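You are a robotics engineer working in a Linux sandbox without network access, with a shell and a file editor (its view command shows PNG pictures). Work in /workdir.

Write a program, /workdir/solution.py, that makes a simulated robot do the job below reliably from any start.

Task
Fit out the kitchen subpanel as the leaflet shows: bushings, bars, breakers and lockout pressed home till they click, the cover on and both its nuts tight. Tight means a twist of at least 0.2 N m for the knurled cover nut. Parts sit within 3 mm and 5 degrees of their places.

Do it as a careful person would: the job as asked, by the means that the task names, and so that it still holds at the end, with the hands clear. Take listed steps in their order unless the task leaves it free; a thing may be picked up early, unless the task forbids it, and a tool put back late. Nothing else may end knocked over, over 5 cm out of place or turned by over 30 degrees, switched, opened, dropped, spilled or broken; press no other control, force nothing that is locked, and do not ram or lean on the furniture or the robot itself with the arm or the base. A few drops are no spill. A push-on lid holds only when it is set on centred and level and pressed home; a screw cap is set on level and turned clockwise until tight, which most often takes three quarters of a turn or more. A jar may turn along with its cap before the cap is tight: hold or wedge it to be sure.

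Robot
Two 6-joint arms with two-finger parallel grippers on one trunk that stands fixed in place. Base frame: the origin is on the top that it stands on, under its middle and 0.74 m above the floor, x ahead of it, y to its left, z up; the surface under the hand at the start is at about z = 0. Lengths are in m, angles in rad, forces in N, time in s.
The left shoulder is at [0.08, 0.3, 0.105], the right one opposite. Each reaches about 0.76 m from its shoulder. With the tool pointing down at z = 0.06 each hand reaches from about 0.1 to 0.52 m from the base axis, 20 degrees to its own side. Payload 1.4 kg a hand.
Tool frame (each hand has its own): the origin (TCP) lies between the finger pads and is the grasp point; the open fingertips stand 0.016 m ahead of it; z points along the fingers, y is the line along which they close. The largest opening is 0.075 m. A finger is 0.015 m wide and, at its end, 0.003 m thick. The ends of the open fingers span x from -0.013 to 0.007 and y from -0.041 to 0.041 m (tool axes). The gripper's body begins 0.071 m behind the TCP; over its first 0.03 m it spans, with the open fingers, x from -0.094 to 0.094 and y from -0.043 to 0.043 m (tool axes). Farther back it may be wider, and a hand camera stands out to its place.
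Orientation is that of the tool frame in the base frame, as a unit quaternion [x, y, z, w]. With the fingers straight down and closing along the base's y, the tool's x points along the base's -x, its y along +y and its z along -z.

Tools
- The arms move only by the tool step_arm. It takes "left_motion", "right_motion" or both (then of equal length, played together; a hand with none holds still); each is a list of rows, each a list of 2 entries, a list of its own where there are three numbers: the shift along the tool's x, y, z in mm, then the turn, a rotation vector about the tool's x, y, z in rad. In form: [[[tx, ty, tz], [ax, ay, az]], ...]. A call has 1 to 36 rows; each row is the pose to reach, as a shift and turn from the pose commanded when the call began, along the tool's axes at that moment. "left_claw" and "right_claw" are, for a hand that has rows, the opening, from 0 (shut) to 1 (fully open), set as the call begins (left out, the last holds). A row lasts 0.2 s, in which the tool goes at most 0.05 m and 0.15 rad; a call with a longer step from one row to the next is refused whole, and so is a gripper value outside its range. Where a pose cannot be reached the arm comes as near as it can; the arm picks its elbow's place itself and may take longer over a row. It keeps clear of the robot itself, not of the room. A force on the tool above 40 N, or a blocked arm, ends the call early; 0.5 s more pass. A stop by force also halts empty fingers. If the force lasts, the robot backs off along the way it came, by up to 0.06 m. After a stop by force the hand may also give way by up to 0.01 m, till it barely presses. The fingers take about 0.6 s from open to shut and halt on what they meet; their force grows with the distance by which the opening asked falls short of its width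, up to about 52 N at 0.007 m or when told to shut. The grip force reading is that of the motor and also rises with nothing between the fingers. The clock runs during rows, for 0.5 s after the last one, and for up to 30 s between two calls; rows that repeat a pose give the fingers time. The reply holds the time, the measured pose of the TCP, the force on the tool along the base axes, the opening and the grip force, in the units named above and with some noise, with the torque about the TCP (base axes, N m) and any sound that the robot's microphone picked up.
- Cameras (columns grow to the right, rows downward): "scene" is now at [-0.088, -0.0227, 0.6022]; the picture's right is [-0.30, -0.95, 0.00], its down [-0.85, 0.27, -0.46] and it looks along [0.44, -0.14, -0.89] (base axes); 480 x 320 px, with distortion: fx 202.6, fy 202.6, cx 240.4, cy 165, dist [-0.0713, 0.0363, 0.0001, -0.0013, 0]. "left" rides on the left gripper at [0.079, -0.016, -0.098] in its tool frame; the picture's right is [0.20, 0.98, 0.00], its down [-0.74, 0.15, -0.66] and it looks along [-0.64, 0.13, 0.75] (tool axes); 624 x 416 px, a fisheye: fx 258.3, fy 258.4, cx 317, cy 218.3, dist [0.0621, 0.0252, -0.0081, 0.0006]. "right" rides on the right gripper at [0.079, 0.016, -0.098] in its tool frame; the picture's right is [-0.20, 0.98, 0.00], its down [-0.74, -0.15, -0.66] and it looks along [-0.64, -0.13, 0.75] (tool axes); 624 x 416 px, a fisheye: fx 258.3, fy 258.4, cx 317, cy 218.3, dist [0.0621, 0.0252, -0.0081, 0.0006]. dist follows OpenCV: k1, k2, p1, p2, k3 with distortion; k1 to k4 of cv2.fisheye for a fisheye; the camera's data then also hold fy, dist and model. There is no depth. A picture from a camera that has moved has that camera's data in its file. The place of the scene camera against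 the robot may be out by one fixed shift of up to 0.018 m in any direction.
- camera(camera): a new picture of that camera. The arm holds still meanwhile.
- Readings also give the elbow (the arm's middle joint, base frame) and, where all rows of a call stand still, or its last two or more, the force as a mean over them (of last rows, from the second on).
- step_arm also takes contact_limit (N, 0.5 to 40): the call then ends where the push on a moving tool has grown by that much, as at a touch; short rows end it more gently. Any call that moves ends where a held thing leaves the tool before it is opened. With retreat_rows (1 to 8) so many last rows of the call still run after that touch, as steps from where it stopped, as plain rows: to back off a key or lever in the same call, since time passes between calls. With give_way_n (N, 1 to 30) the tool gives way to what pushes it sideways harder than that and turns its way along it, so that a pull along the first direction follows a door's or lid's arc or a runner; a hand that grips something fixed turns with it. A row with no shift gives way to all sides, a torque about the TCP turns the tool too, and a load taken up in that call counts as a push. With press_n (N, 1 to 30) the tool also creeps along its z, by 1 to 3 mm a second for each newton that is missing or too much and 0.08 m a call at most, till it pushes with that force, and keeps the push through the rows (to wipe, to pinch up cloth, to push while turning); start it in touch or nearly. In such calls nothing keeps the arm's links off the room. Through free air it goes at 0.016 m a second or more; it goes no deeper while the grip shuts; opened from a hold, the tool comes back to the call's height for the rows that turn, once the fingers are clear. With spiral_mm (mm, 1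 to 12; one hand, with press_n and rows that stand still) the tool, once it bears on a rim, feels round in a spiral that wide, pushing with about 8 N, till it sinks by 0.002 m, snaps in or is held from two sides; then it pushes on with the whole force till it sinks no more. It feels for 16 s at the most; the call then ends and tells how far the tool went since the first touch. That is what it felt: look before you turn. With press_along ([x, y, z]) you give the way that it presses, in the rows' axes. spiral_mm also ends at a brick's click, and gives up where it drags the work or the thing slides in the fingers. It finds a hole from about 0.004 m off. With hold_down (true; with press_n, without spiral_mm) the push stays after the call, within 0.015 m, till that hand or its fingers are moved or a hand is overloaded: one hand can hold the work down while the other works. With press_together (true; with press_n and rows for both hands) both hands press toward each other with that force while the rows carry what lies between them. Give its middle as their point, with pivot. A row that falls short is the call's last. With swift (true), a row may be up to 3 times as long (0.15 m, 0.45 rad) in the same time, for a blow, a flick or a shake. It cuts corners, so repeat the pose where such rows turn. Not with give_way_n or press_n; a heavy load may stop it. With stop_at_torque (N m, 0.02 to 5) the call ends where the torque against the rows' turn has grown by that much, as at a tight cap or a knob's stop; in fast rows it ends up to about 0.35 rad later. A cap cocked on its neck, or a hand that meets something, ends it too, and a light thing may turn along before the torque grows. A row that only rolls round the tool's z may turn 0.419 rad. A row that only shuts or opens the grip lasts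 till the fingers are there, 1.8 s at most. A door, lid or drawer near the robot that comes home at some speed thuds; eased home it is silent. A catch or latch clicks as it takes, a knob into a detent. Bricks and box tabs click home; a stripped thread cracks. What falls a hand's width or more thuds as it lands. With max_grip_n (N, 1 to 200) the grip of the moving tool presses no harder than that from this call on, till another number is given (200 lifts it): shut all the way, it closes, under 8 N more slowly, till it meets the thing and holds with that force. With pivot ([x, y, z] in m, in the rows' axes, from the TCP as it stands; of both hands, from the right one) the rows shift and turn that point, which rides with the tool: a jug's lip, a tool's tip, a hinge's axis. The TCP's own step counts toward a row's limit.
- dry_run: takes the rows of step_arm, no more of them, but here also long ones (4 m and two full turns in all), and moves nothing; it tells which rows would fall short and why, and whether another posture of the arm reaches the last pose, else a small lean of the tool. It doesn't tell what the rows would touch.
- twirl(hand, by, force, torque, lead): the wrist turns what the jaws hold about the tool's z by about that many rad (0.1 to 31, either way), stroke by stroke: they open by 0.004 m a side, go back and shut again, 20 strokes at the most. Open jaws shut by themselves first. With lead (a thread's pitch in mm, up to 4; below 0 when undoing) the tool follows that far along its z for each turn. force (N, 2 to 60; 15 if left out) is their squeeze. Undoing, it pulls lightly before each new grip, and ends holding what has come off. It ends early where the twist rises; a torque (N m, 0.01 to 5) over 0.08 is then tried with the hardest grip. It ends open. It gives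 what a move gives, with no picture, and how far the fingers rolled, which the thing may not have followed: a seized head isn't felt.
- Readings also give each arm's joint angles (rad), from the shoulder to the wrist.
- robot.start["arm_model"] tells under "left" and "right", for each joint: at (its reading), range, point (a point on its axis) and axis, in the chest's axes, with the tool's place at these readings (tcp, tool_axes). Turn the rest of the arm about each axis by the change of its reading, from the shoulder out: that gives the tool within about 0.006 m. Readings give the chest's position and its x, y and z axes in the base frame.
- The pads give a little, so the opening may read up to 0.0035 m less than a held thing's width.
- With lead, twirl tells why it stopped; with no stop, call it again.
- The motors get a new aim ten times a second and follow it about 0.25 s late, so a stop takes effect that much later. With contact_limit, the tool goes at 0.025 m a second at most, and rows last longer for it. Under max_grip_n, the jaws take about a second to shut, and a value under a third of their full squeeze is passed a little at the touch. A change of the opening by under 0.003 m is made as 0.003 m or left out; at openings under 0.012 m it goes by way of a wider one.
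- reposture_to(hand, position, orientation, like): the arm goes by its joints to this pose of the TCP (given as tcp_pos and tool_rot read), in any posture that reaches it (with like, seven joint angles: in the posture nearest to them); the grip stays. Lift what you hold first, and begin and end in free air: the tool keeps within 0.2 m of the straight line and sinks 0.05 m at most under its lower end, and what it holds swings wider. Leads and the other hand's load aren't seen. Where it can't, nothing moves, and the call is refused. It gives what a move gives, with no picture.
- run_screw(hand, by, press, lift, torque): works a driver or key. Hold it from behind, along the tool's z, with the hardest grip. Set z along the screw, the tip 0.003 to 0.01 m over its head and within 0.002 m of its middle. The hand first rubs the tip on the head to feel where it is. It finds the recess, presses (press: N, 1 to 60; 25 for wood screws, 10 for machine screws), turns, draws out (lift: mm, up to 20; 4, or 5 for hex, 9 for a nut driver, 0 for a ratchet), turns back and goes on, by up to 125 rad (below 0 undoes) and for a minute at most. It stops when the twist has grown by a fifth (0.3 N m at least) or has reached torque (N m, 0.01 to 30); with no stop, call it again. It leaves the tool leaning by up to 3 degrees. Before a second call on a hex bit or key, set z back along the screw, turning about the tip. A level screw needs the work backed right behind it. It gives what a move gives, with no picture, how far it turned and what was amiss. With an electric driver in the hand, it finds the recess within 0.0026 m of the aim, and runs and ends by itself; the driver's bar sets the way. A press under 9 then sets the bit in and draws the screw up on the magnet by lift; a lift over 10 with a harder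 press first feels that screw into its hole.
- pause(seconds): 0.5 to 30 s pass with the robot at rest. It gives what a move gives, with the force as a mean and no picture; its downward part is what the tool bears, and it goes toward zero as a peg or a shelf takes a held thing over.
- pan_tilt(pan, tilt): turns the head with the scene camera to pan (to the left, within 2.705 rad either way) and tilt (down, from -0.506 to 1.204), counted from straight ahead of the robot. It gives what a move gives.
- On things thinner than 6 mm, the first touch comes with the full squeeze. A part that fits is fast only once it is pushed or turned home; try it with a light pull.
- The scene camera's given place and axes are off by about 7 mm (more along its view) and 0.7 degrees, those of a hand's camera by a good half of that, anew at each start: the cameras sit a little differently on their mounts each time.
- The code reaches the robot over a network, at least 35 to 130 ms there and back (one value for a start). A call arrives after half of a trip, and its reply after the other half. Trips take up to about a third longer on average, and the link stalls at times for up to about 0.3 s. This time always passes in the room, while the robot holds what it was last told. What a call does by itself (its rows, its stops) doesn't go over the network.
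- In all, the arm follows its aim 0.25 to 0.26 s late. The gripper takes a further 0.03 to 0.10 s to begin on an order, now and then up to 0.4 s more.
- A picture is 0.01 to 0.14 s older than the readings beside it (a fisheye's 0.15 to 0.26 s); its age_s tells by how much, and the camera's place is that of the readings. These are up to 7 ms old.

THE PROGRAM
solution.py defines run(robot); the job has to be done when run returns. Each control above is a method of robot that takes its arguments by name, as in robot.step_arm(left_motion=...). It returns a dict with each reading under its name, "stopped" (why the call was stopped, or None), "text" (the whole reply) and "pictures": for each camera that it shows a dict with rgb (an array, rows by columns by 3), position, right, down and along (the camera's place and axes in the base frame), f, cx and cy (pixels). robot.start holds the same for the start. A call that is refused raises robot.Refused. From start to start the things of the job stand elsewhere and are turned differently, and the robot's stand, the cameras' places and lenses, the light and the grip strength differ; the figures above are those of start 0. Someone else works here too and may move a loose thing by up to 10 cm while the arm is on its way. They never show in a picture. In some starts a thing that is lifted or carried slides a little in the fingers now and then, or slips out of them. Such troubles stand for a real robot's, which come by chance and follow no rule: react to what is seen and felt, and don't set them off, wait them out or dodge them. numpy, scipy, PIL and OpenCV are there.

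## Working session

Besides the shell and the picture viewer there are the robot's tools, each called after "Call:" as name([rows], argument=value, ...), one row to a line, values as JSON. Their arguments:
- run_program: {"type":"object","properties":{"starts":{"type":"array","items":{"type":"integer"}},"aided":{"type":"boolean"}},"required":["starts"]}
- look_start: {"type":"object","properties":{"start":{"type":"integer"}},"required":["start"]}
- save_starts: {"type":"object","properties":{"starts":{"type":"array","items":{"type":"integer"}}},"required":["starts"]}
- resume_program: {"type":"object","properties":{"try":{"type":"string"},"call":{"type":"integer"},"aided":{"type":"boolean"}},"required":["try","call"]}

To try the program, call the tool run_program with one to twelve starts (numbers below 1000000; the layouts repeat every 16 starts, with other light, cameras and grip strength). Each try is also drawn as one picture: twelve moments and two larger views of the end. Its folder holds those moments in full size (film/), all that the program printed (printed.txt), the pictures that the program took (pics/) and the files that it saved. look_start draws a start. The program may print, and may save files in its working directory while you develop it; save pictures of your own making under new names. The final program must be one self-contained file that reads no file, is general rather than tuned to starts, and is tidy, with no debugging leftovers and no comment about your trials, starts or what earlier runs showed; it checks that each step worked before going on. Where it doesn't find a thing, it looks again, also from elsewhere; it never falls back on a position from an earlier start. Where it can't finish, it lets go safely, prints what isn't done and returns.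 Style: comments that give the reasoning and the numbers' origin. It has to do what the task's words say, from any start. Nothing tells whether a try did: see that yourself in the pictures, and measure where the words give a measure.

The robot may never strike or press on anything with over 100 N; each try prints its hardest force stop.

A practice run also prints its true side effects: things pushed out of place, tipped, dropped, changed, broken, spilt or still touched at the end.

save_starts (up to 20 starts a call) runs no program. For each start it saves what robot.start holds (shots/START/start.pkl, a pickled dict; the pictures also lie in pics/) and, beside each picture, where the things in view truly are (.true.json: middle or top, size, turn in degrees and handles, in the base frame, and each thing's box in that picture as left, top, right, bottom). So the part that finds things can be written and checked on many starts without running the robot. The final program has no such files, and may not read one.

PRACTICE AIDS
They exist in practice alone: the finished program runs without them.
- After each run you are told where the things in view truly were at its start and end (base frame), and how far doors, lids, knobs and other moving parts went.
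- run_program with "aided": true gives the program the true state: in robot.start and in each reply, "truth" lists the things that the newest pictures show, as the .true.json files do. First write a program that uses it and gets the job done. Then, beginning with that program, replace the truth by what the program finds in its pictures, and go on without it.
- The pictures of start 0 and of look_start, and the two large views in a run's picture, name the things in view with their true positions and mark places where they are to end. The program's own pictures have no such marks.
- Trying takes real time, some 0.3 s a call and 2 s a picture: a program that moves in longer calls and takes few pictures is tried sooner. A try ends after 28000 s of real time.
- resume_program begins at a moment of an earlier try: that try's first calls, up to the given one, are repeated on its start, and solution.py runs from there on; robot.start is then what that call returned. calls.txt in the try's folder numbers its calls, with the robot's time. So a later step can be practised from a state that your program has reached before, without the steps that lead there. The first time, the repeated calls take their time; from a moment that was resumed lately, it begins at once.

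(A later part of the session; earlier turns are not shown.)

```bash
cd /workdir && ls && wc -l src/*.py dev/*.py dev/*.sh && cat src/a_geom.py src/b_shapes.py
```

```text
__pycache__
dev
pics
runs
shots
solution.py
src
start0
tmp
   155 src/a_geom.py
   186 src/b_shapes.py
   191 src/c_vision.py
   198 src/c_vision2.py
   188 src/d_body.py
   194 src/e_arm.py
   113 src/f_route.py
   113 src/g_grasp.py
   100 src/h_world.py
   137 src/i_job.py
   480 src/j_job.py
    33 dev/ba.py
    47 dev/ba2.py
    36 dev/base0.py
    35 dev/base1.py
    34 dev/cam.py
    54 dev/devlog.py
    15 dev/e1.py
    12 dev/e2.py
    49 dev/e3.py
    40 dev/e4.py
    25 dev/e5.py
    24 dev/e6.py
    37 dev/e7.py
    38 dev/fitfinger.py
    55 dev/fitgeo.py
    60 dev/fitgeo2.py
    15 dev/geo.py
    33 dev/kin.py
    83 dev/lib.py
    14 dev/mkck.py
    29 dev/mkset.py
    12 dev/mkset2.py
    56 dev/sfm.py
    91 dev/shapes_dev.py
    13 dev/show.py
    21 dev/t1.py
    16 dev/t10.py
    28 dev/t11.py
     8 dev/t12.py
     8 dev/t13.py
    37 dev/t14.py
     6 dev/t15.py
    16 dev/t16.py
     7 dev/t17.py
    15 dev/t18.py
    12 dev/t19.py
    31 dev/t2.py
    14 dev/t3.py
    16 dev/t4.py
    25 dev/t5.py
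    21 dev/t6.py
    17 dev/t7.py
    11 dev/t8.py
    28 dev/t9.py
    14 dev/tile.py
     3 dev/build.sh
     3 dev/sum.sh
  3352 total
import copy
import itertools
import math
import re
from collections import namedtuple

import cv2
import numpy as np
from scipy.ndimage import map_coordinates
from scipy.optimize import least_squares
from scipy.spatial.transform import Rotation

MM = 1e-3
DEG = np.pi / 180
UP = np.array([0.0, 0.0, 1.0])


# ----------------------------------------------------------------------------
# Poses: 4 x 4 matrices.  A "twist" is a shift and a rotation vector.
# ----------------------------------------------------------------------------

def rot(v):
    return cv2.Rodrigues(np.asarray(v, float).reshape(3, 1))[0]


def rotvec(R):
    return Rotation.from_matrix(R).as_rotvec()


def pose(p=(0, 0, 0), R=None):
    T = np.eye(4)
    T[:3, 3] = p
    if R is not None:
        T[:3, :3] = R
    return T


def flat(x, y, yaw=0.0, z=0.0):
    """The pose of a thing that stands upright."""
    return pose((x, y, z), rot(UP * yaw))


def inv(T):
    return pose(-T[:3, :3].T @ T[:3, 3], T[:3, :3].T)


def apply(T, X):
    return np.asarray(X, float) @ T[:3, :3].T + T[:3, 3]


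def moved(T, twist):
    """T shifted and turned along and about its own axes."""
    return T @ pose(twist[:3], rot(twist[3:]))


def twist_to(A, B):
    """The twist that moves A to B."""
    D = inv(A) @ B
    return np.r_[D[:3, 3], rotvec(D[:3, :3])]


def shifted(T, d):
    """T shifted along the outer frame's axes."""
    return pose(T[:3, 3] + d, T[:3, :3])


def raised(T, h):
    return shifted(T, UP * h)


def blend(A, B, f):
    return moved(A, f * twist_to(A, B))


def yaw_of(T):
    return np.arctan2(T[1, 0] - T[0, 1], T[0, 0] + T[1, 1])


def tilt_of(T):
    return np.arccos(np.clip(T[2, 2], -1, 1))


def wrap(a, period=2 * np.pi):
    return (a + period / 2) % period - period / 2


def unit(v):
    return v / (np.linalg.norm(v, axis=-1, keepdims=True) + 1e-12)


def norm(v):
    return float(np.linalg.norm(v))


def hand_down(yaw, lean=(0.0, 0.0)):
    """The tool's axes: fingers down, the camera looking toward `yaw`, then the
    fingertips swung by the angle |lean| toward the level direction `lean`."""
    return rot((lean[1], -lean[0], 0)) @ rot(UP * yaw) @ np.diag([-1.0, 1.0, -1.0])


def facing(T):
    """The yaw toward which the camera of a tool at T looks."""
    return yaw_of(T @ pose(R=hand_down(0)))


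class Lens:
    """Between a camera's own axes (right, down, along) and its pixels."""

    def __init__(self, pic):
        self.f = np.array([pic["f"], pic.get("fy", pic["f"])], float)
        self.c = np.array([pic["cx"], pic["cy"]], float)
        self.k = np.array(pic["dist"], float)
        self.fisheye = pic["model"] == "fisheye"
        self.size = pic["rgb"].shape[1::-1]

    def _stretch(self, t):
        k, t2 = self.k, t * t
        return 1 + t2 * (k[0] + t2 * (k[1] + t2 * (k[2] + t2 * k[3])))

    def _distort(self, xy):
        k, x, y = self.k, xy[..., 0], xy[..., 1]
        r2 = x * x + y * y
        g = 1 + r2 * (k[0] + r2 * (k[1] + r2 * k[4]))
        return np.stack([x * g + 2 * k[2] * x * y + k[3] * (r2 + 2 * x * x),
                         y * g + 2 * k[3] * x * y + k[2] * (r2 + 2 * y * y)], -1)

    def pixel(self, X):
        if not self.fisheye:
            return self._distort(X[..., :2] / np.maximum(X[..., 2:], 1e-3)) * self.f + self.c
        r = np.hypot(X[..., 0], X[..., 1]) + 1e-12
        t = np.arctan2(r, X[..., 2])
        return X[..., :2] * (t * self._stretch(t) / r)[..., None] * self.f + self.c

    def ray(self, uv):
        d = (np.asarray(uv, float) - self.c) / self.f
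        if not self.fisheye:
            xy = d
            for _ in range(12):
                xy = xy + d - self._distort(xy)
            return unit(np.concatenate([xy, np.ones_like(xy[..., :1])], -1))
        r = np.hypot(d[..., 0], d[..., 1]) + 1e-12
        t = r
        for _ in range(8):
            t = r / self._stretch(t)
        return np.concatenate([d * (np.sin(t) / r)[..., None], np.cos(t)[..., None]], -1)

    def slope(self, X):
        """d pixel / d X, n x 2 x 3."""
        uv = self.pixel(X)
        return np.stack([(self.pixel(X + 1e-6 * e) - uv) / 1e-6 for e in np.eye(3)], -1)


def camera_place(pic):
    u, _, vt = np.linalg.svd(np.array([pic["right"], pic["down"], pic["along"]], float).T)
    return pose(pic["position"], u @ vt)


# ----------------------------------------------------------------------------
# The things as blocks and upright discs.  Sizes are in mm, measured from many
# hand-camera pictures of the parts.  Each thing's origin is the middle of its
# foot, and its axes are those of the box once it is fitted: x to the back,
# y to the left.
# ----------------------------------------------------------------------------

# How the hand cameras show an upward face of each material (sRGB).
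COLOURS = dict(wood=(135, 115, 88), grey=(70, 68, 63), rim=(116, 111, 101), lid=(135, 132, 124), black=(44, 41, 38),
               white=(163, 154, 140), steel=(115, 110, 100), mirror=(115, 110, 100), hole=(23, 19, 13), copper=(103, 56, 32),
               green=(44, 96, 50), yellow=(170, 132, 27), blue=(49, 74, 128), orange=(170, 82, 37),
               bore=(53, 23, 10), red=(161, 51, 43), brass=(126, 87, 30), paper=(191, 181, 164),
               card=(107, 100, 87), label=(205, 173, 40))
# The light comes from above: upright faces are this much darker, in logs, but for those that the bench lights up.
SHADE, LIT_SIDES = 0.4, dict(white=0.12, green=0.12, rim=0.0)


def tint(rgb):
    """Log brightness and two log colour ratios; a shadow changes only the first."""
    r, g, b = np.moveaxis(np.log(np.asarray(rgb, np.float32) + 12), -1, 0)
    return np.stack([(r + g + b) / 3, 1.5 * (r - g), 1.2 * ((r + g) / 2 - b)], -1)


Solid = namedtuple("Solid", "round colour lo hi sharp")  # sharp: its edges show well enough to fit


def block(colour, x, y, z, sharp=True):
    """x, y and z are ranges; one number h stands for -h to h."""
    lo, hi = np.array([sorted(r) if np.ndim(r) else (-r, r) for r in (x, y, z)], float).T * MM
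    return Solid(False, colour, lo, hi, sharp)


def disc(colour, x, y, r, z, sharp=True):
    return block(colour, (x - r, x + r), (y - r, y + r), z, sharp)._replace(round=True)


def frame(colour, x, y, wall, z, sharp=True):
    """Four walls inside the ranges x and y."""
    return [block(colour, (x[0], x[0] + wall), y, z, sharp), block(colour, (x[1] - wall, x[1]), y, z, sharp),
            block(colour, x, (y[0], y[0] + wall), z, sharp), block(colour, x, (y[1] - wall, y[1]), z, sharp)]


class Shape:
    """Solids, with points along their edges to look for in a picture.
    With `slant`, the whole leans back by that much x for each z."""

    def __init__(self, solids, spacing=2.5 * MM, slant=0.0):
        self.solids = solids
        self.lean, self.unlean = (np.eye(3) + np.outer(UP, (s, 0, 0)) for s in (slant, -slant))
        self.round, self.shiny = np.array([s.round for s in solids]), np.array([s.colour == "mirror" for s in solids])
        self.lo, self.hi = np.array([s.lo for s in solids]), np.array([s.hi for s in solids])
        self.tint = tint([COLOURS[s.colour] for s in solids])
        self.shade = np.outer([LIT_SIDES.get(s.colour, SHADE) for s in solids], (1, 0, 0))
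        lo, hi = (self.lo @ self.lean).min(0), (self.hi @ self.lean).max(0)
        self.middle, self.half, self.radius = (lo + hi) / 2, (hi - lo) / 2, norm(hi - lo) / 2
        # Points along one straight edge err alike, so each of a long edge's counts less.
        rows = [(P, D, np.full(len(P), k), np.full(len(P), 0.6 if s.round else min(1, 2 / len(P) ** 0.5)), faces)
                for k, s in enumerate(solids) for P, D, faces in self._edges_of(s, spacing)]
        P, D, K, weight, faces = (np.concatenate(column) for column in zip(*rows))
        sharp = np.array([s.sharp for s in solids])[K]
        self.points = P @ self.lean
        self.fixed_edges = (self.points[sharp], unit(D @ self.lean)[sharp], K[sharp], weight[sharp])
        self.faces = faces[sharp] @ self.unlean.T

    @staticmethod
    def _edges_of(s, spacing):
        """Each edge's points, directions, and the normals of the two faces that meet in it."""
        size, middle = s.hi - s.lo, (s.lo + s.hi) / 2
        printed = size[2] < 0.5 * MM
        if s.round:
            a = np.linspace(0, 2 * np.pi, max(16, int(4 * size[0] / spacing)), endpoint=False)
            out, along = np.c_[np.cos(a), np.sin(a), 0 * a], np.c_[-np.sin(a), np.cos(a), 0 * a]
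            for end in (1,) if printed else (-1, 1):
                yield middle + (out + end * UP) * size / 2, along, np.stack([out, 0 * out + end * UP], 1)
            return
        for axis in range(3):
            length, along = size[axis] - 2 * MM, np.eye(3)[axis]  # corners are blurred: keep 1 mm from them
            n = int(length / spacing * (1.7 if length < 13 * MM else 1))
            for signs in itertools.product((-1, 1), (1,) if printed else (-1, 1)) if n > 0 else ():
                corner, steps = np.insert(signs, axis, 0), ((np.arange(n) + 0.5) / n - 0.5) * length
                yield (middle + corner * size / 2 + np.outer(steps, along), np.tile(along, (n, 1)),
                       np.tile(np.delete(np.diag(corner), axis, 0), (n, 1, 1)))

    def edges(self, eye):
        """Points, their directions, solids and weights on the edges that face the eye, the discs' outlines included."""
        front = np.einsum("nfk,nk->nf", self.faces, eye - self.fixed_edges[0]).max(1) > 0
        parts = [[column[front] for column in self.fixed_edges]]
        for k, s in enumerate(self.solids):
            if s.round and s.sharp and s.hi[2] - s.lo[2] > 4 * MM:
                middle, r = (s.lo + s.hi)[:2] / 2, (s.hi[0] - s.lo[0]) / 2
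                v = eye[:2] - middle
                z = s.lo[2] + (s.hi[2] - s.lo[2]) * np.array([0.2, 0.4, 0.6, 0.8])
                for a in np.arctan2(v[1], v[0]) + np.array([-1, 1]) * np.arccos(r / max(r, norm(v))):
                    xy = middle + r * np.array([np.cos(a), np.sin(a)])
                    parts.append((np.c_[np.tile(xy, (4, 1)), z], np.tile(UP, (4, 1)), np.full(4, k), np.ones(4)))
        return [np.concatenate(column) for column in zip(*parts)]

    def cast(self, eye, rays):
        """Where rays first hit: the distance, the solid and the axis of the face."""
        eye, rays = eye @ self.unlean, rays @ self.unlean + 1e-12
        best, solid, face = np.full(len(rays), np.inf), np.zeros(len(rays), int), np.zeros(len(rays), int)
        per = np.ascontiguousarray(1 / rays.T)
        level = (rays[:, :2] ** 2).sum(1)
        for k, s in enumerate(self.solids):
            a, b = (s.lo - eye)[:, None] * per, (s.hi - eye)[:, None] * per
            near, far = np.minimum(a, b), np.maximum(a, b)
            if s.round:
                c, r = ((s.lo + s.hi) / 2 - eye)[:2], (s.hi[0] - s.lo[0]) / 2
                ahead = rays[:, :2] @ c
                square = ahead ** 2 - level * (c @ c - r * r)
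                root = np.sqrt(np.maximum(square, 0))
                near[:2], far[:2] = np.where(square > 0, (ahead - root) / level, np.inf), (ahead + root) / level
            t = near.max(0)
            hit = (t < far.min(0)) & (t > 0) & (t < best)
            best[hit], solid[hit], face[hit] = t[hit], k, near[:, hit].argmax(0)
        return best, solid, face

    def distance(self, points):
        """From each point to the nearest solid; below zero inside one."""
        out = np.abs((points @ self.unlean)[:, None] - (self.lo + self.hi) / 2)
        over = out - (self.hi - self.lo) / 2
        if self.round.any():
            rim = np.hypot(out[:, self.round, 0], out[:, self.round, 1]) - (self.hi - self.lo)[self.round, 0] / 2
            over[:, self.round, 0], over[:, self.round, 1] = rim, -1.0
        over[..., 0] /= norm(self.lean[2])
        return (np.linalg.norm(np.maximum(over, 0), axis=2) + np.minimum(over.max(2), 0)).min(1)


FLOOR, RIM, STUD_TOP = 16.0, 62.0, 76.0
HOLES = [(-68.0, y) for y in (90.0, 30.0, -30.0, -90.0)]
HOLDERS = dict(neutral=(-30.0, 52.0), ground=(-30.0, -52.0))
STUDS = [(-30.0, 119.0), (-30.0, -119.0)]
RAIL_X, RAIL_FLOOR, PITCH = 45.0, 19.5, 28.0


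def box_solids():
    solids = [block("grey", 98, 133, (14, FLOOR), sharp=False)] + frame("rim", (-100, 100), (-135, 135), 3, (13, RIM))
    solids += frame("grey", (-97, 97), (-132, 132), 0.05, (FLOOR, RIM - 0.05), sharp=False)  # the walls are dark inside
    solids += [block("wood", x, 159, (0, 12), sharp=False) for x in ((-46, -17), (57, 86))]
    solids += [disc("hole", x, y, 11.1, (FLOOR, FLOOR + 0.05)) for x, y in HOLES]
    for colour, (x, y) in zip(("white", "green"), HOLDERS.values()):
        solids += frame(colour, (x - 11.2, x + 11.2), (y - 44.2, y + 44.2), 4, (FLOOR, 25))
        solids += [block(colour, (x - 10, x + 10), (y - 43, y + 43), (FLOOR, 17), sharp=False)]
    for x, y in STUDS:
        solids += [disc("grey", x, y, 6.6, (FLOOR, RIM)), disc("white", x, y, 3, (RIM, STUD_TOP))]
    solids += [block("black", (2, 88), 112, (FLOOR, RAIL_FLOOR), sharp=False),
               block("black", (2, 6), 116.5, (FLOOR, 31)), block("black", (84, 88), 116.5, (FLOOR, 31), sharp=False),
               block("copper", (47, 69.4), 106.4, (RAIL_FLOOR, RAIL_FLOOR + 0.3))]
    solids += [block("black", (3, 87), (k * PITCH - 1, k * PITCH + 1), (FLOOR, 27)) for k in (-4, -3, -2, -1, 0, 1, 2, 4)]
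    return solids


def breaker_solids(body, top, half, handle, screws):
    return [block(body, 37.8, half, (0, 40)), block(top, 23, half, (40, 56)),
            block("black", (-14.1, -5.8), handle, (56, 67))] + [disc("steel", -30.5, y, 4.3, (40, 40.4)) for y in screws]


def bar_solids(colour):
    return [block(colour, 7, 40, (0, 12.8)), block("mirror", 5.2, 37.8, (12.8, 21.6))]


SHAPES = {kind: Shape(solids) for kind, solids in dict(
    bushing=[disc("orange", 0, 0, 9.7, (0, 10.5)), disc("orange", 0, 0, 15, (10.5, 21.3)),
             disc("bore", 0, 0, 7.7, (21.3, 21.35), sharp=False)],
    neutral=bar_solids("white"), ground=bar_solids("green"),
    main=breaker_solids("black", "black", 26.3, 19.5, (-14, 14)),
    yellow=breaker_solids("black", "yellow", 12.4, 5.7, (0,)),
    blue=breaker_solids("black", "blue", 12.4, 5.7, (0,)),
    white=breaker_solids("white", "white", 12.4, 5.7, (0,)),
    cover=[block("lid", (-105, 20), 140, (0, 3)), block("lid", (69.4, 105), 140, (0, 3)),
           block("lid", (20, 69.4), (112.4, 140), (0, 3)), block("lid", (20, 69.4), (-140, -112.4), (0, 3)),
           block("black", (-19.7, -6.5), 34.3, (3, 30)), block("label", (-81.7, -53.9), 40, (3, 3.1)),
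           block("white", (73.7, 83.2), 110, (3, 3.1))] + [disc("hole", x, y, 3.8, (3, 3.05)) for x, y in STUDS],
    nut=[disc("brass", 0, 0, 12.5, (0, 13.7)), disc("bore", 0, 0, 3.3, (13.7, 13.75))],
    lockout=[block("red", 8, 23.4, (0, 20))]).items()}
SHAPES["box"] = Shape(box_solids(), 4 * MM)
# The leaflet stands on a plate, its origin in the middle of its lower edge, with a prop behind it.
SHAPES["leaflet"] = Shape([block("paper", (0, 3), 210, (0, 259)), block("card", (3, 190), 210, (0, 2)),
                           block("card", (3, 90), 160, (2, 130), sharp=False)], 8 * MM, slant=0.52)
# The robot's own feet: the head's mast, and each arm's plate and pedestal.
SHAPES["mast"] = Shape([disc("grey", -30, 0, 55, (0, 600), sharp=False)])
SHAPES["pedestal"] = Shape([block("black", 32, 102, (0, 5), sharp=False), disc("black", 0, 0, 48, (0, 150), sharp=False)])
# The room that a parked arm takes, from its base along its swing.
SHAPES["parked arm"] = Shape([block("black", (-60, 300), 65, (120, 480), sharp=False)])
```

```bash
cd /workdir && cat src/c_vision.py
```

```text
# ----------------------------------------------------------------------------
# Seeing: a shape is laid over a picture and moved until its edges lie on the
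# picture's edges.  That gives its pose against the camera to a few tenths of a
# millimetre, whatever the arm's readings are worth.
# ----------------------------------------------------------------------------

class Thing:
    """A shape at a pose in the base frame."""

    def __init__(self, kind, T, shape=None):
        self.kind, self.T, self.shape = kind, T, shape or SHAPES[kind]
        self.seen_in = None  # the view that its pose comes from
        self.facing = 0.0    # how much better it has fitted this way round than turned about
        self.shunned = []    # ways of facing the hand in which the part wasn't seen or was missed

    def at(self, T):
        return Thing(self.kind, T, self.shape)

    @property
    def middle(self):
        return apply(self.T, self.shape.middle)

    def distance(self, points):
        return self.shape.distance(apply(inv(self.T), points))


# share: how many of the edge points that should show were found; count: how many should show.
Fit = namedtuple("Fit", "T information share count")
Trace = namedtuple("Trace", "depth thing solid tint")


class View:
    """A picture, where its camera is believed to be, and which pixels the hand leaves free."""

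    def __init__(self, pic, place):
        self.lens, self.place = Lens(pic), place
        self.rgb = pic["rgb"].astype(np.float32)
        self.light = tint(cv2.GaussianBlur(self.rgb, (0, 0), 0.8))[..., 0]
        self.free = np.ones(self.rgb.shape[:2], np.uint8)
        if self.lens.fisheye:  # its picture is a disc as wide as the frame
            self.free = cv2.circle(0 * self.free, self.lens.c.round().astype(int), self.lens.size[0] // 2 - 6, 1, -1)

    def pixel(self, X):
        return self.lens.pixel(apply(inv(self.place), X))

    def rays(self, uv):
        return self.lens.ray(uv) @ self.place[:3, :3].T

    def hide(self, points, rim=2):
        """Marks what a convex body with these points hides."""
        hull = cv2.convexHull(self.pixel(points).round().astype(np.int32))
        cv2.fillConvexPoly(self.free, hull, 0)
        cv2.polylines(self.free, [hull], True, 0, 2 * rim)

    def inside(self, X):
        X = apply(inv(self.place), X)
        uv = self.lens.pixel(X)
        return (X[:, 2] > 0.3 * np.linalg.norm(X, axis=1)) & (uv > 2).all(1) & (uv < np.subtract(self.lens.size, 3)).all(1)

    def shows(self, X):
        ok = self.inside(X)
        u, v = self.pixel(X[ok]).round().astype(int).T
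        ok[ok] = self.free[v, u] > 0
        return ok

    def trace(self, things, uv):
        """What the pixels should show if the things stood on the bare bench."""
        rays, eye, n = self.rays(uv), self.place[:3, 3], len(uv)
        out = Trace(np.full(n, np.inf), np.full(n, -1), np.zeros(n, int), np.tile(tint(COLOURS["wood"]), (n, 1)))
        for i, thing in enumerate(things):
            to = thing.middle - eye
            near = np.flatnonzero(to @ to - np.maximum(rays @ to, 0) ** 2 < thing.shape.radius ** 2)
            if len(near):
                depth, solid, face = thing.shape.cast(apply(inv(thing.T), eye), rays[near] @ thing.T[:3, :3])
                first = depth < out.depth[near]
                near, solid = near[first], solid[first]
                out.depth[near], out.thing[near], out.solid[near] = depth[first], i, solid
                out.tint[near] = thing.shape.tint[solid] - thing.shape.shade[solid] * (face[first, None] != 2)
        return out

    def normals(self, X, D):
        """The pixels of edge points, the normals of their edges, and how broadside the edges are seen."""
        uv = self.pixel(X)
        along = (self.pixel(X + 1e-4 * D) - uv) / 1e-4
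        broad = np.linalg.norm(along, axis=1) * np.linalg.norm(X - self.place[:3, 3], axis=1) / self.lens.f[0]
        return uv, unit(along)[:, ::-1] * (-1, 1), broad

    def outline(self, thing, others):
        """The thing's edge points that should show as a step in colour:
        points, normals in the picture, the steps, and weights."""
        eye = self.place[:3, 3]
        edges = thing.shape.edges(apply(inv(thing.T), eye))
        shown = self.shows(apply(thing.T, edges[0]))
        P, D, K, weight = (column[shown] for column in edges)
        X = apply(thing.T, P)
        uv, N, broad = self.normals(X, D @ thing.T[:3, :3].T)
        hits = self.trace([thing] + others, np.vstack([uv + s * N for s in (-0.3, 0.3, -1.6, 1.6)]))
        depth, which, solid, colour = (a.reshape(4, len(P), *a.shape[1:]) for a in hits)
        own = (which[:2] == 0) & (solid[:2] == K)
        hidden = ~own & (depth[:2] < np.linalg.norm(X - eye, axis=1) - 3 * MM)
        # The lens blurs edges that lie close together into one step, of which this edge must make a fair part.
        own_step, step = colour[1] - colour[0], colour[3] - colour[2]
        alone = np.linalg.norm(step - own_step, axis=1) < 0.5 * np.linalg.norm(step, axis=1)
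        # A mere change of shade carries a gleam and shifts with the light.
        mere_shade = np.abs(own_step[:, 1:]).max(1) + np.maximum(np.abs(own_step[:, 0]) - SHADE, 0) < 1e-3
        ok = own.any(0) & ~hidden.any(0) & (broad > 0.3) & (np.linalg.norm(step, axis=1) > 0.17) \
            & (alone | ~mere_shade & ((own_step * step).sum(1) > 0.35 * (step ** 2).sum(1)))
        # Bare metal mirrors the room, so only the picture can tell on which side of its edge it is brighter.
        shiny = thing.shape.shiny[K] & ok
        if shiny.any():
            before, after = (map_coordinates(self.light, (uv + s * N)[shiny].T[::-1], order=1, mode="nearest") for s in (-2, 2))
            step[shiny, 0] = after - before
            step[shiny] = unit(step[shiny]) * np.maximum(np.linalg.norm(step[shiny], axis=1, keepdims=True), 0.25)
        return P[ok], N[ok], step[ok], (weight * np.minimum(1, broad) * np.where(alone & (shiny | ~mere_shade), 1, 0.3))[ok]

    def find_edges(self, uv, N, step, reach):
        """Along each normal: how far off the expected step in colour lies, and how clear it is."""
        s = np.arange(-reach - 1.5, reach + 1.6, 0.5)
        profile = 0
        for aside in (-1, 0, 1):
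            at = (uv[:, None] + s[:, None] * N[:, None] + aside * (N[:, None, ::-1] * (1, -1))).astype(np.float32)
            profile = profile + cv2.remap(self.rgb, at, None, cv2.INTER_CUBIC, borderMode=cv2.BORDER_REPLICATE) / 3
        colour, s, i = tint(np.maximum(profile, 0)), s[2:-2], np.arange(len(uv))
        # The lens spreads an edge so that about 0.45 of a sure step lies within two pixels.
        rise = np.einsum("nsc,nc->ns", colour[:, 4:] - colour[:, :-4], step / (0.45 * (step ** 2).sum(1))[:, None])
        peak = np.pad((rise[:, 1:-1] >= rise[:, :-2]) & (rise[:, 1:-1] > rise[:, 2:]), ((0, 0), (1, 1)))
        score = peak * np.clip(rise, 0, 1) * np.exp(-0.5 * (s / reach) ** 2)
        j = score.argmax(1)
        # In logs the peak leans to the dark side, so the edge is placed by the plain values.
        across = profile[i, np.minimum(j + 5, len(s) + 3)] - profile[i, np.maximum(j - 1, 0)]
        plain = np.einsum("nsc,nc->ns", profile[:, 4:] - profile[:, :-4], across)
        mass = np.maximum(plain - 0.5 * plain[i, j, None], 0) * (np.abs(s - s[j, None]) <= 1.6)
        found = (score[i, j] > 0.12) & (mass.sum(1) > 0)
        return (mass * s).sum(1) / (mass.sum(1) + 1e-9), found * np.clip(rise[i, j], 0, 1)

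    def adjust(self, T, spread, outline, reaches):
        """Moves the pose T, known to within `spread` (a twist of sigmas), onto the picture's edges,
        seeking them within ever fewer pixels."""
        start, prior = T, np.diag(np.asarray(spread, float) ** -2.0)
        fit = Fit(T, np.zeros((6, 6)), 0.0, 0)
        for reach in reaches:
            P, N, step, weight = outline(T)
            if len(P) < 10:
                return Fit(T, np.zeros((6, 6)), 0.0, len(P))
            local = inv(self.place) @ T
            X = apply(local, P)
            off, clear = self.find_edges(self.lens.pixel(X), N, step, reach)
            A = np.einsum("na,nak->nk", N, self.lens.slope(X)) @ local[:3, :3]
            J, d = np.c_[A, np.cross(P, A)], np.zeros(6)
            # An edge is good to half a pixel, but neighbours err alike: count 60 points at most.
            trust, weight = weight, weight * clear * min(1, 60 / weight.sum()) / 0.5 ** 2
            for scale in reach * np.array([1.0, 0.6, 0.4, 0.3, 0.3]):
                w = weight / (1 + ((off - J @ d) / scale) ** 2) ** 2
                information = (J.T * w) @ J
                d = np.linalg.solve(information + prior, J.T @ (w * off) + prior @ twist_to(T, start))
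            T = moved(T, d)
            fit = Fit(T, information, float(np.average((np.abs(off - J @ d) < 0.9) & (clear > 0.25), weights=trust)), len(P))
        return fit

    def fit(self, thing, others, spread, reaches=(6, 4, 2.5, 2)):
        return self.adjust(thing.T, spread, lambda T: self.outline(thing.at(T), others), reaches)

    def edges_on(self, thing, others):
        """Like `outline`, but the edges that this very picture shows on the thing, screws and print included."""
        root = np.sqrt(cv2.GaussianBlur(self.rgb, (0, 0), 0.8) + 12)  # in roots the grain is the same everywhere
        gy, gx = np.gradient(root, axis=(0, 1))
        strength = np.sqrt((gx * gx + gy * gy).sum(2))
        v, u = np.nonzero((strength > 0.16) & (self.free > 0))
        turn = np.arctan2(2 * (gx * gy).sum(2), (gx * gx - gy * gy).sum(2))[v, u] / 2
        uv, N = np.c_[u, v].astype(float), np.c_[np.cos(turn), np.sin(turn)]

        def beside(image, s):
            return map_coordinates(image, (uv + s * N).T[::-1], order=1, mode="nearest")

        ridge = strength[v, u] > np.maximum(beside(strength, -1), beside(strength, 1))
        uv, N = uv[ridge], N[ridge]
        step = np.stack([beside(channel, 2) - beside(channel, -2) for channel in np.moveaxis(tint(root ** 2 - 12), 2, 0)], 1)
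        off, clear = self.find_edges(uv, N, step, 1.5)
        uv = uv + off[:, None] * N
        sides = [self.trace([thing] + others, uv + s * N) for s in (-2.5, 0, 2.5)]
        depth = np.min([np.where(side.thing == 0, side.depth, np.inf) for side in sides], 0)
        ok = np.isfinite(depth) & (clear > 0.5) & (np.abs(off) < 1)
        P = apply(inv(thing.T), self.place[:3, 3] + self.rays(uv[ok]) * depth[ok, None])
        return P, N[ok], step[ok], np.minimum(1, np.linalg.norm(step[ok], axis=1) / 0.3)


def spread_of(shift, height, tilt, turn):
    """Sigmas of a pose, from mm and degrees."""
    return np.array([shift * MM, shift * MM, height * MM, tilt * DEG, tilt * DEG, turn * DEG])
```

```bash
cd /workdir && cat src/c_vision2.py
```

```text
# ----------------------------------------------------------------------------
# Finding: patches of a thing's colour give places to try; there its whole
# colouring is matched for a rough pose, which the edge fit then has to confirm.
# ----------------------------------------------------------------------------

BENCH = np.array([(0.0, -0.78), (0.75, 0.48)])  # the bench top ahead of the robot: least and greatest x, y

# For each kind: the colour that gives it away, that patch's middle and width (mm), the angle after
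# which it looks the same (degrees), and how far its middle may be from where the patch seems to be.
Mark = namedtuple("Mark", "colour middle width period span")
MARKS = dict(box=Mark("green", (-30, -52, 22), 30, 360, 30), cover=Mark("label", (-68, 0, 3), 30, 360, 24),
             bushing=Mark("orange", (0, 0, 16), 26, 0, 9), nut=Mark("brass", (0, 0, 9), 22, 0, 9),
             neutral=Mark("white", (0, 0, 10), 14, 180, 33), ground=Mark("green", (0, 0, 8), 14, 180, 33),
             lockout=Mark("red", (0, 0, 14), 20, 180, 21), main=Mark("black", (0, 0, 40), 50, 360, 30),
             yellow=Mark("yellow", (0, 0, 51), 24, 360, 21), blue=Mark("blue", (0, 0, 51), 24, 360, 21),
             white=Mark("white", (0, 0, 40), 28, 360, 30))
BREAKERS, BARS = ("main", "yellow", "blue", "white"), ("neutral", "ground")
FEW = 28  # fewer edge points than this can't tell whether a thing is there


def grid(xs, ys):
    return np.stack(np.meshgrid(xs, ys, indexing="ij"), -1).reshape(-1, 2)


def on_bench(xy):
    return ((xy >= BENCH[0]) & (xy <= BENCH[1])).all(-1)


def overlap(thing, others):
    """Whether the thing's core lies where another thing already is."""
    core = apply(thing.T, thing.shape.middle + np.outer((-0.6, -0.3, 0, 0.3, 0.6), thing.shape.half * (1, 1, 0)))
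    return any(other.distance(core).min() < (15 if other.kind == "leaflet" else 2) * MM for other in others)


class Finder:
    """Looks for things in one view."""

    def __init__(self, view):
        self.view, self.maps = view, {}
        # Brightness and colour cast differ from picture to picture; the bench's wood is the standard.
        rgb = cv2.GaussianBlur(view.rgb, (0, 0), 0.7)
        spots = np.c_[grid(*np.linspace(*BENCH, 90).T), np.zeros(90 * 90)]
        u, v = view.pixel(spots[view.shows(spots)]).round().astype(int).T
        wood = rgb[v, u][np.linalg.norm((tint(rgb[v, u]) - tint(COLOURS["wood"]))[:, 1:], axis=1) < 0.22]
        self.tint = tint(rgb * (np.divide(COLOURS["wood"], np.median(wood, axis=0)) if len(wood) > 50 else 1))

    def likeness(self, colour):
        """From 0 to 1 for each pixel: how well it passes for that material, lit or in shade.
        Saturation changes with the light far more than hue does."""
        if colour not in self.maps:
            level, a, b = tint(COLOURS[colour])
            strength = math.hypot(a, b)
            light, x, y = np.moveaxis(self.tint, -1, 0)
            darkest = level - (0.3 if colour in ("white", "paper") else 0.6)  # darker white would be grey
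            off = ((light - np.clip(light, darkest, level + 0.3)) / 0.12) ** 2 \
                + (((a * x + b * y) / strength - strength) / (0.05 + 0.19 * strength)) ** 2 \
                + ((a * y - b * x) / strength / (0.05 + 0.06 * strength)) ** 2
            self.maps[colour] = np.float32(1 / (1 + (off / 3) ** 2))
        return self.maps[colour]

    def evidence(self, colour, X):
        """For each point: up to 1 where it shows in that colour, down to -1 where bare wood shows, 0 if hidden."""
        if ("evidence", colour) not in self.maps:
            own = self.likeness(colour)
            wood = self.likeness("wood")
            self.maps["evidence", colour] = (own - 0.3 * (1 - own) - 0.7 * wood * (1 - own)) * self.view.free
        uv = self.view.pixel(X).astype(np.float32)
        return cv2.remap(self.maps["evidence", colour], uv, None, cv2.INTER_LINEAR, borderValue=0)

    def patches(self, kind, others, most=6, within=np.inf):
        """Middles of the clearest patches of the kind's colour that none of the other things explains."""
        mark, cell = MARKS[kind], 4 * MM
        xs, ys = (np.arange(a, b, cell) for a, b in BENCH.T)
        X = np.c_[grid(xs, ys), np.full(len(xs) * len(ys), mark.middle[2] * MM)]
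        level = np.zeros(len(X), np.float32)
        eye = self.view.place[:3, 3]
        behind = eye + (X - eye) * eye[2] / (eye[2] - X[0, 2])  # beyond the bench there is wall, as pale as a part
        seen = np.flatnonzero(self.view.shows(X) & on_bench(behind[:, :2]) & (np.linalg.norm(X - eye, axis=1) < within))
        uv = self.view.pixel(X[seen])
        u, v = uv.round().astype(int).T
        level[seen] = self.likeness(mark.colour)[v, u] * (1 - 0.7 * self.likeness("wood")[v, u])
        coloured = level[seen] > 0.15
        if coloured.any():
            level[seen[coloured]] *= self.view.trace(others, uv[coloured]).thing < 0
        level = cv2.GaussianBlur(level.reshape(len(xs), len(ys)), (0, 0), 0.35 * mark.width * MM / cell).ravel()
        found = []
        while len(found) < most and level.max() > 0.17:
            found.append(X[level.argmax()])
            level[np.linalg.norm(X - found[-1], axis=1) < (mark.span + mark.width / 2) * MM] = 0
        return found

    def pattern(self, thing, others):
        """Points on the thing's visible skin and just outside its outline, in its own axes, by colour."""
        view, eye = self.view, self.view.place[:3, 3]
        uv = view.pixel(apply(thing.T, thing.shape.points))
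        cell = max(1.0, np.sqrt(np.ptp(uv, axis=0).prod() / (3000 if thing.shape.radius > 0.1 else 350)))
        us, vs = (np.arange(a - 2.5 * cell, b + 2.5 * cell, cell) for a, b in zip(uv.min(0), uv.max(0)))
        uv = grid(us, vs)
        hits, clear = view.trace([thing] + others, uv), view.trace([thing], uv).thing < 0
        skin = hits.thing == 0
        ring = clear & (hits.thing < 0) & (cv2.dilate(np.uint8(skin).reshape(len(us), -1), np.ones((5, 5))).ravel() > 0)
        depth = np.where(skin, hits.depth, norm(thing.middle - eye))
        P = apply(inv(thing.T), eye + view.rays(uv) * depth[:, None])
        colours = np.array([s.colour for s in thing.shape.solids])[hits.solid * skin]
        return {c: P[skin & (colours == c)] for c in set(colours[skin])}, P[ring]

    def match(self, thing, others, shifts):
        """How well the thing's colouring fits at each level shift of its pose, from -1 to 1."""
        (skin, ring), key = self.pattern(thing, others), MARKS[thing.kind].colour
        if not skin:
            return np.full(len(shifts), -1.0)
        total, weights = 0, 0
        for colour, P in skin.items():  # a small patch of its own colour tells more than its size
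            weight = np.sqrt(len(P)) * (2 if colour == key else 1)
            total += weight * self.evidence(colour, apply(thing.T, P[::1 + len(P) // 150]) + shifts[:, None]).mean(1)
            weights += weight
        if len(ring) == 0:
            return total / weights
        spill = self.evidence(key, apply(thing.T, ring[::1 + len(ring) // 150]) + shifts[:, None])
        return total / weights - np.maximum(spill, 0).mean(1)

    def poses_at(self, kind, patch, others, turns=None):
        """The likeliest upright poses, each with its match, of a thing whose mark is near that patch."""
        mark = MARKS[kind]
        steps = np.linspace(-1, 1, 11) * mark.span * MM
        shifts = np.c_[grid(steps, steps), np.zeros(len(steps) ** 2)]
        found = []
        for yaw in np.arange(-mark.period / 2, mark.period / 2 + 1e-3 * (not mark.period), 12) * DEG if turns is None else turns:
            T = flat(*(patch - rot(UP * yaw) @ mark.middle * MM)[:2], yaw)
            scores = self.match(Thing(kind, T), others, shifts)
            found.append((scores.max(), shifted(T, shifts[scores.argmax()])))
        best = []
        for score, T in sorted(found, key=lambda f: -f[0]):
            if all(abs(wrap(yaw_of(T) - yaw_of(other), mark.period * DEG)) > 20 * DEG for _, other in best):
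                best.append((score, T))
        return [(score, T) for score, T in best[:3] if score > best[0][0] - 0.15]

    def confirm(self, kind, T, others, height=3):
        """Fits the edges from a rough pose.  Returns a mark out of 1 for edges and colouring, and the fit."""
        fit = self.view.fit(Thing(kind, T), others, spread_of(6, height, 1, 10), (7, 5, 3, 2, 2))
        match = self.match(Thing(kind, fit.T), others, np.zeros((1, 3)))[0] if fit.count >= FEW else 0.0
        return (2 * fit.share + match) / 3 * np.clip(match / 0.25, 0, 1), fit

    def best_of(self, kind, poses, others):
        return max((self.confirm(kind, T, others) for T in poses), key=lambda tried: tried[0], default=(0.0, None))

    def face(self, thing, others):
        """A breaker's ends differ only by its handle and screw, so the evidence of views is added up."""
        if thing.kind in BREAKERS and thing.facing < 0.25:
            (mark, fit), (turned, other) = (self.confirm(thing.kind, thing.T @ flat(0, 0, a), others) for a in (0, np.pi))
            thing.facing += (mark - turned) * min(1.0, fit.count / 200) ** 2
            if thing.facing < 0:
                thing.T, thing.facing = other.T, -thing.facing

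    def refind(self, thing, others):
        """The mark and fit of a known thing.  From one posture to the next it seems to move some mm."""
        best = self.best_of(thing.kind, [thing.T], others)
        if best[0] < 0.65:
            mark = MARKS[thing.kind]
            turns = yaw_of(thing.T) + (np.array([-12, 0, 12]) * DEG if mark.period else np.zeros(1))
            poses = [T for _, T in self.poses_at(thing.kind, apply(thing.T, np.array(mark.middle) * MM), others, turns)]
            best = max(best, self.best_of(thing.kind, poses, others), key=lambda tried: tried[0])
        if thing.kind in BARS:  # the steps at a bar's end are a few mm apart and easily taken for one another
            poses = [moved(best[1].T, np.array([0, y * MM, 0, 0, 0, 0])) for y in (-9, -6, -3, 3, 6, 9)]
            best = max(best, self.best_of(thing.kind, poses, others), key=lambda tried: tried[0])
        return best

    def search(self, kind, others, within):
        """The things of that kind that show, apart from the other things, the best first."""
        found = []
        for patch in self.patches(kind, others, within=within):
            around = others + [thing for _, thing in found]
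            mark, fit = self.best_of(kind, [T for match, T in self.poses_at(kind, patch, around) if match > 0.05], around)
            if mark > 0.56 and fit.count >= 45 and not overlap(Thing(kind, fit.T), around):
                found.append((mark, Thing(kind, fit.T)))
        return [thing for _, thing in sorted(found, key=lambda f: -f[0])]

    def leaflet(self, box):
        """The leaflet stands behind the box: its pale lower margin, with wood before and beside it."""
        slant = SHAPES["leaflet"].lean
        edge = [(0, y, z) for y in np.linspace(-0.2, 0.2, 30) for z in (0.003, 0.009)]
        sides = [(0, y, z) for y in (-0.207, -0.2, 0.2, 0.207) for z in np.linspace(0.01, 0.25, 14)]
        around = [(x, y, 0) for y in np.linspace(-0.22, 0.22, 30) for x in (-0.006, -0.018)]
        around += [(0, y, z) for y in (-0.23, -0.217, 0.217, 0.23) for z in np.linspace(0.0, 0.1, 12)]
        places = apply(box.T, np.c_[grid(np.arange(0.11, 0.31, 0.005), np.arange(-0.2, 0.12, 0.006)), np.zeros(40 * 54)])
        hidden = copy.copy(self.view)
        hidden.free = self.view.free.copy()
        hidden.hide(apply(box.T, box.shape.points), 1)
        paper = (self.likeness("paper") * (self.tint[..., 0] > tint(COLOURS["wood"])[0]) - self.likeness("wood")) * hidden.free
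        best = (-np.inf, None)
        for yaw in yaw_of(box.T) + np.arange(-25, 26, 2.5) * DEG:
            inner, outer = (cv2.remap(paper, self.view.pixel(np.array(P) @ slant @ rot(UP * yaw).T + places[:, None])
                                      .astype(np.float32), None, cv2.INTER_LINEAR).mean(1) for P in (edge + sides, around))
            k = (inner - outer).argmax()
            best = max(best, (inner[k] - outer[k], flat(*places[k, :2], yaw)), key=lambda b: b[0])
        return best
```

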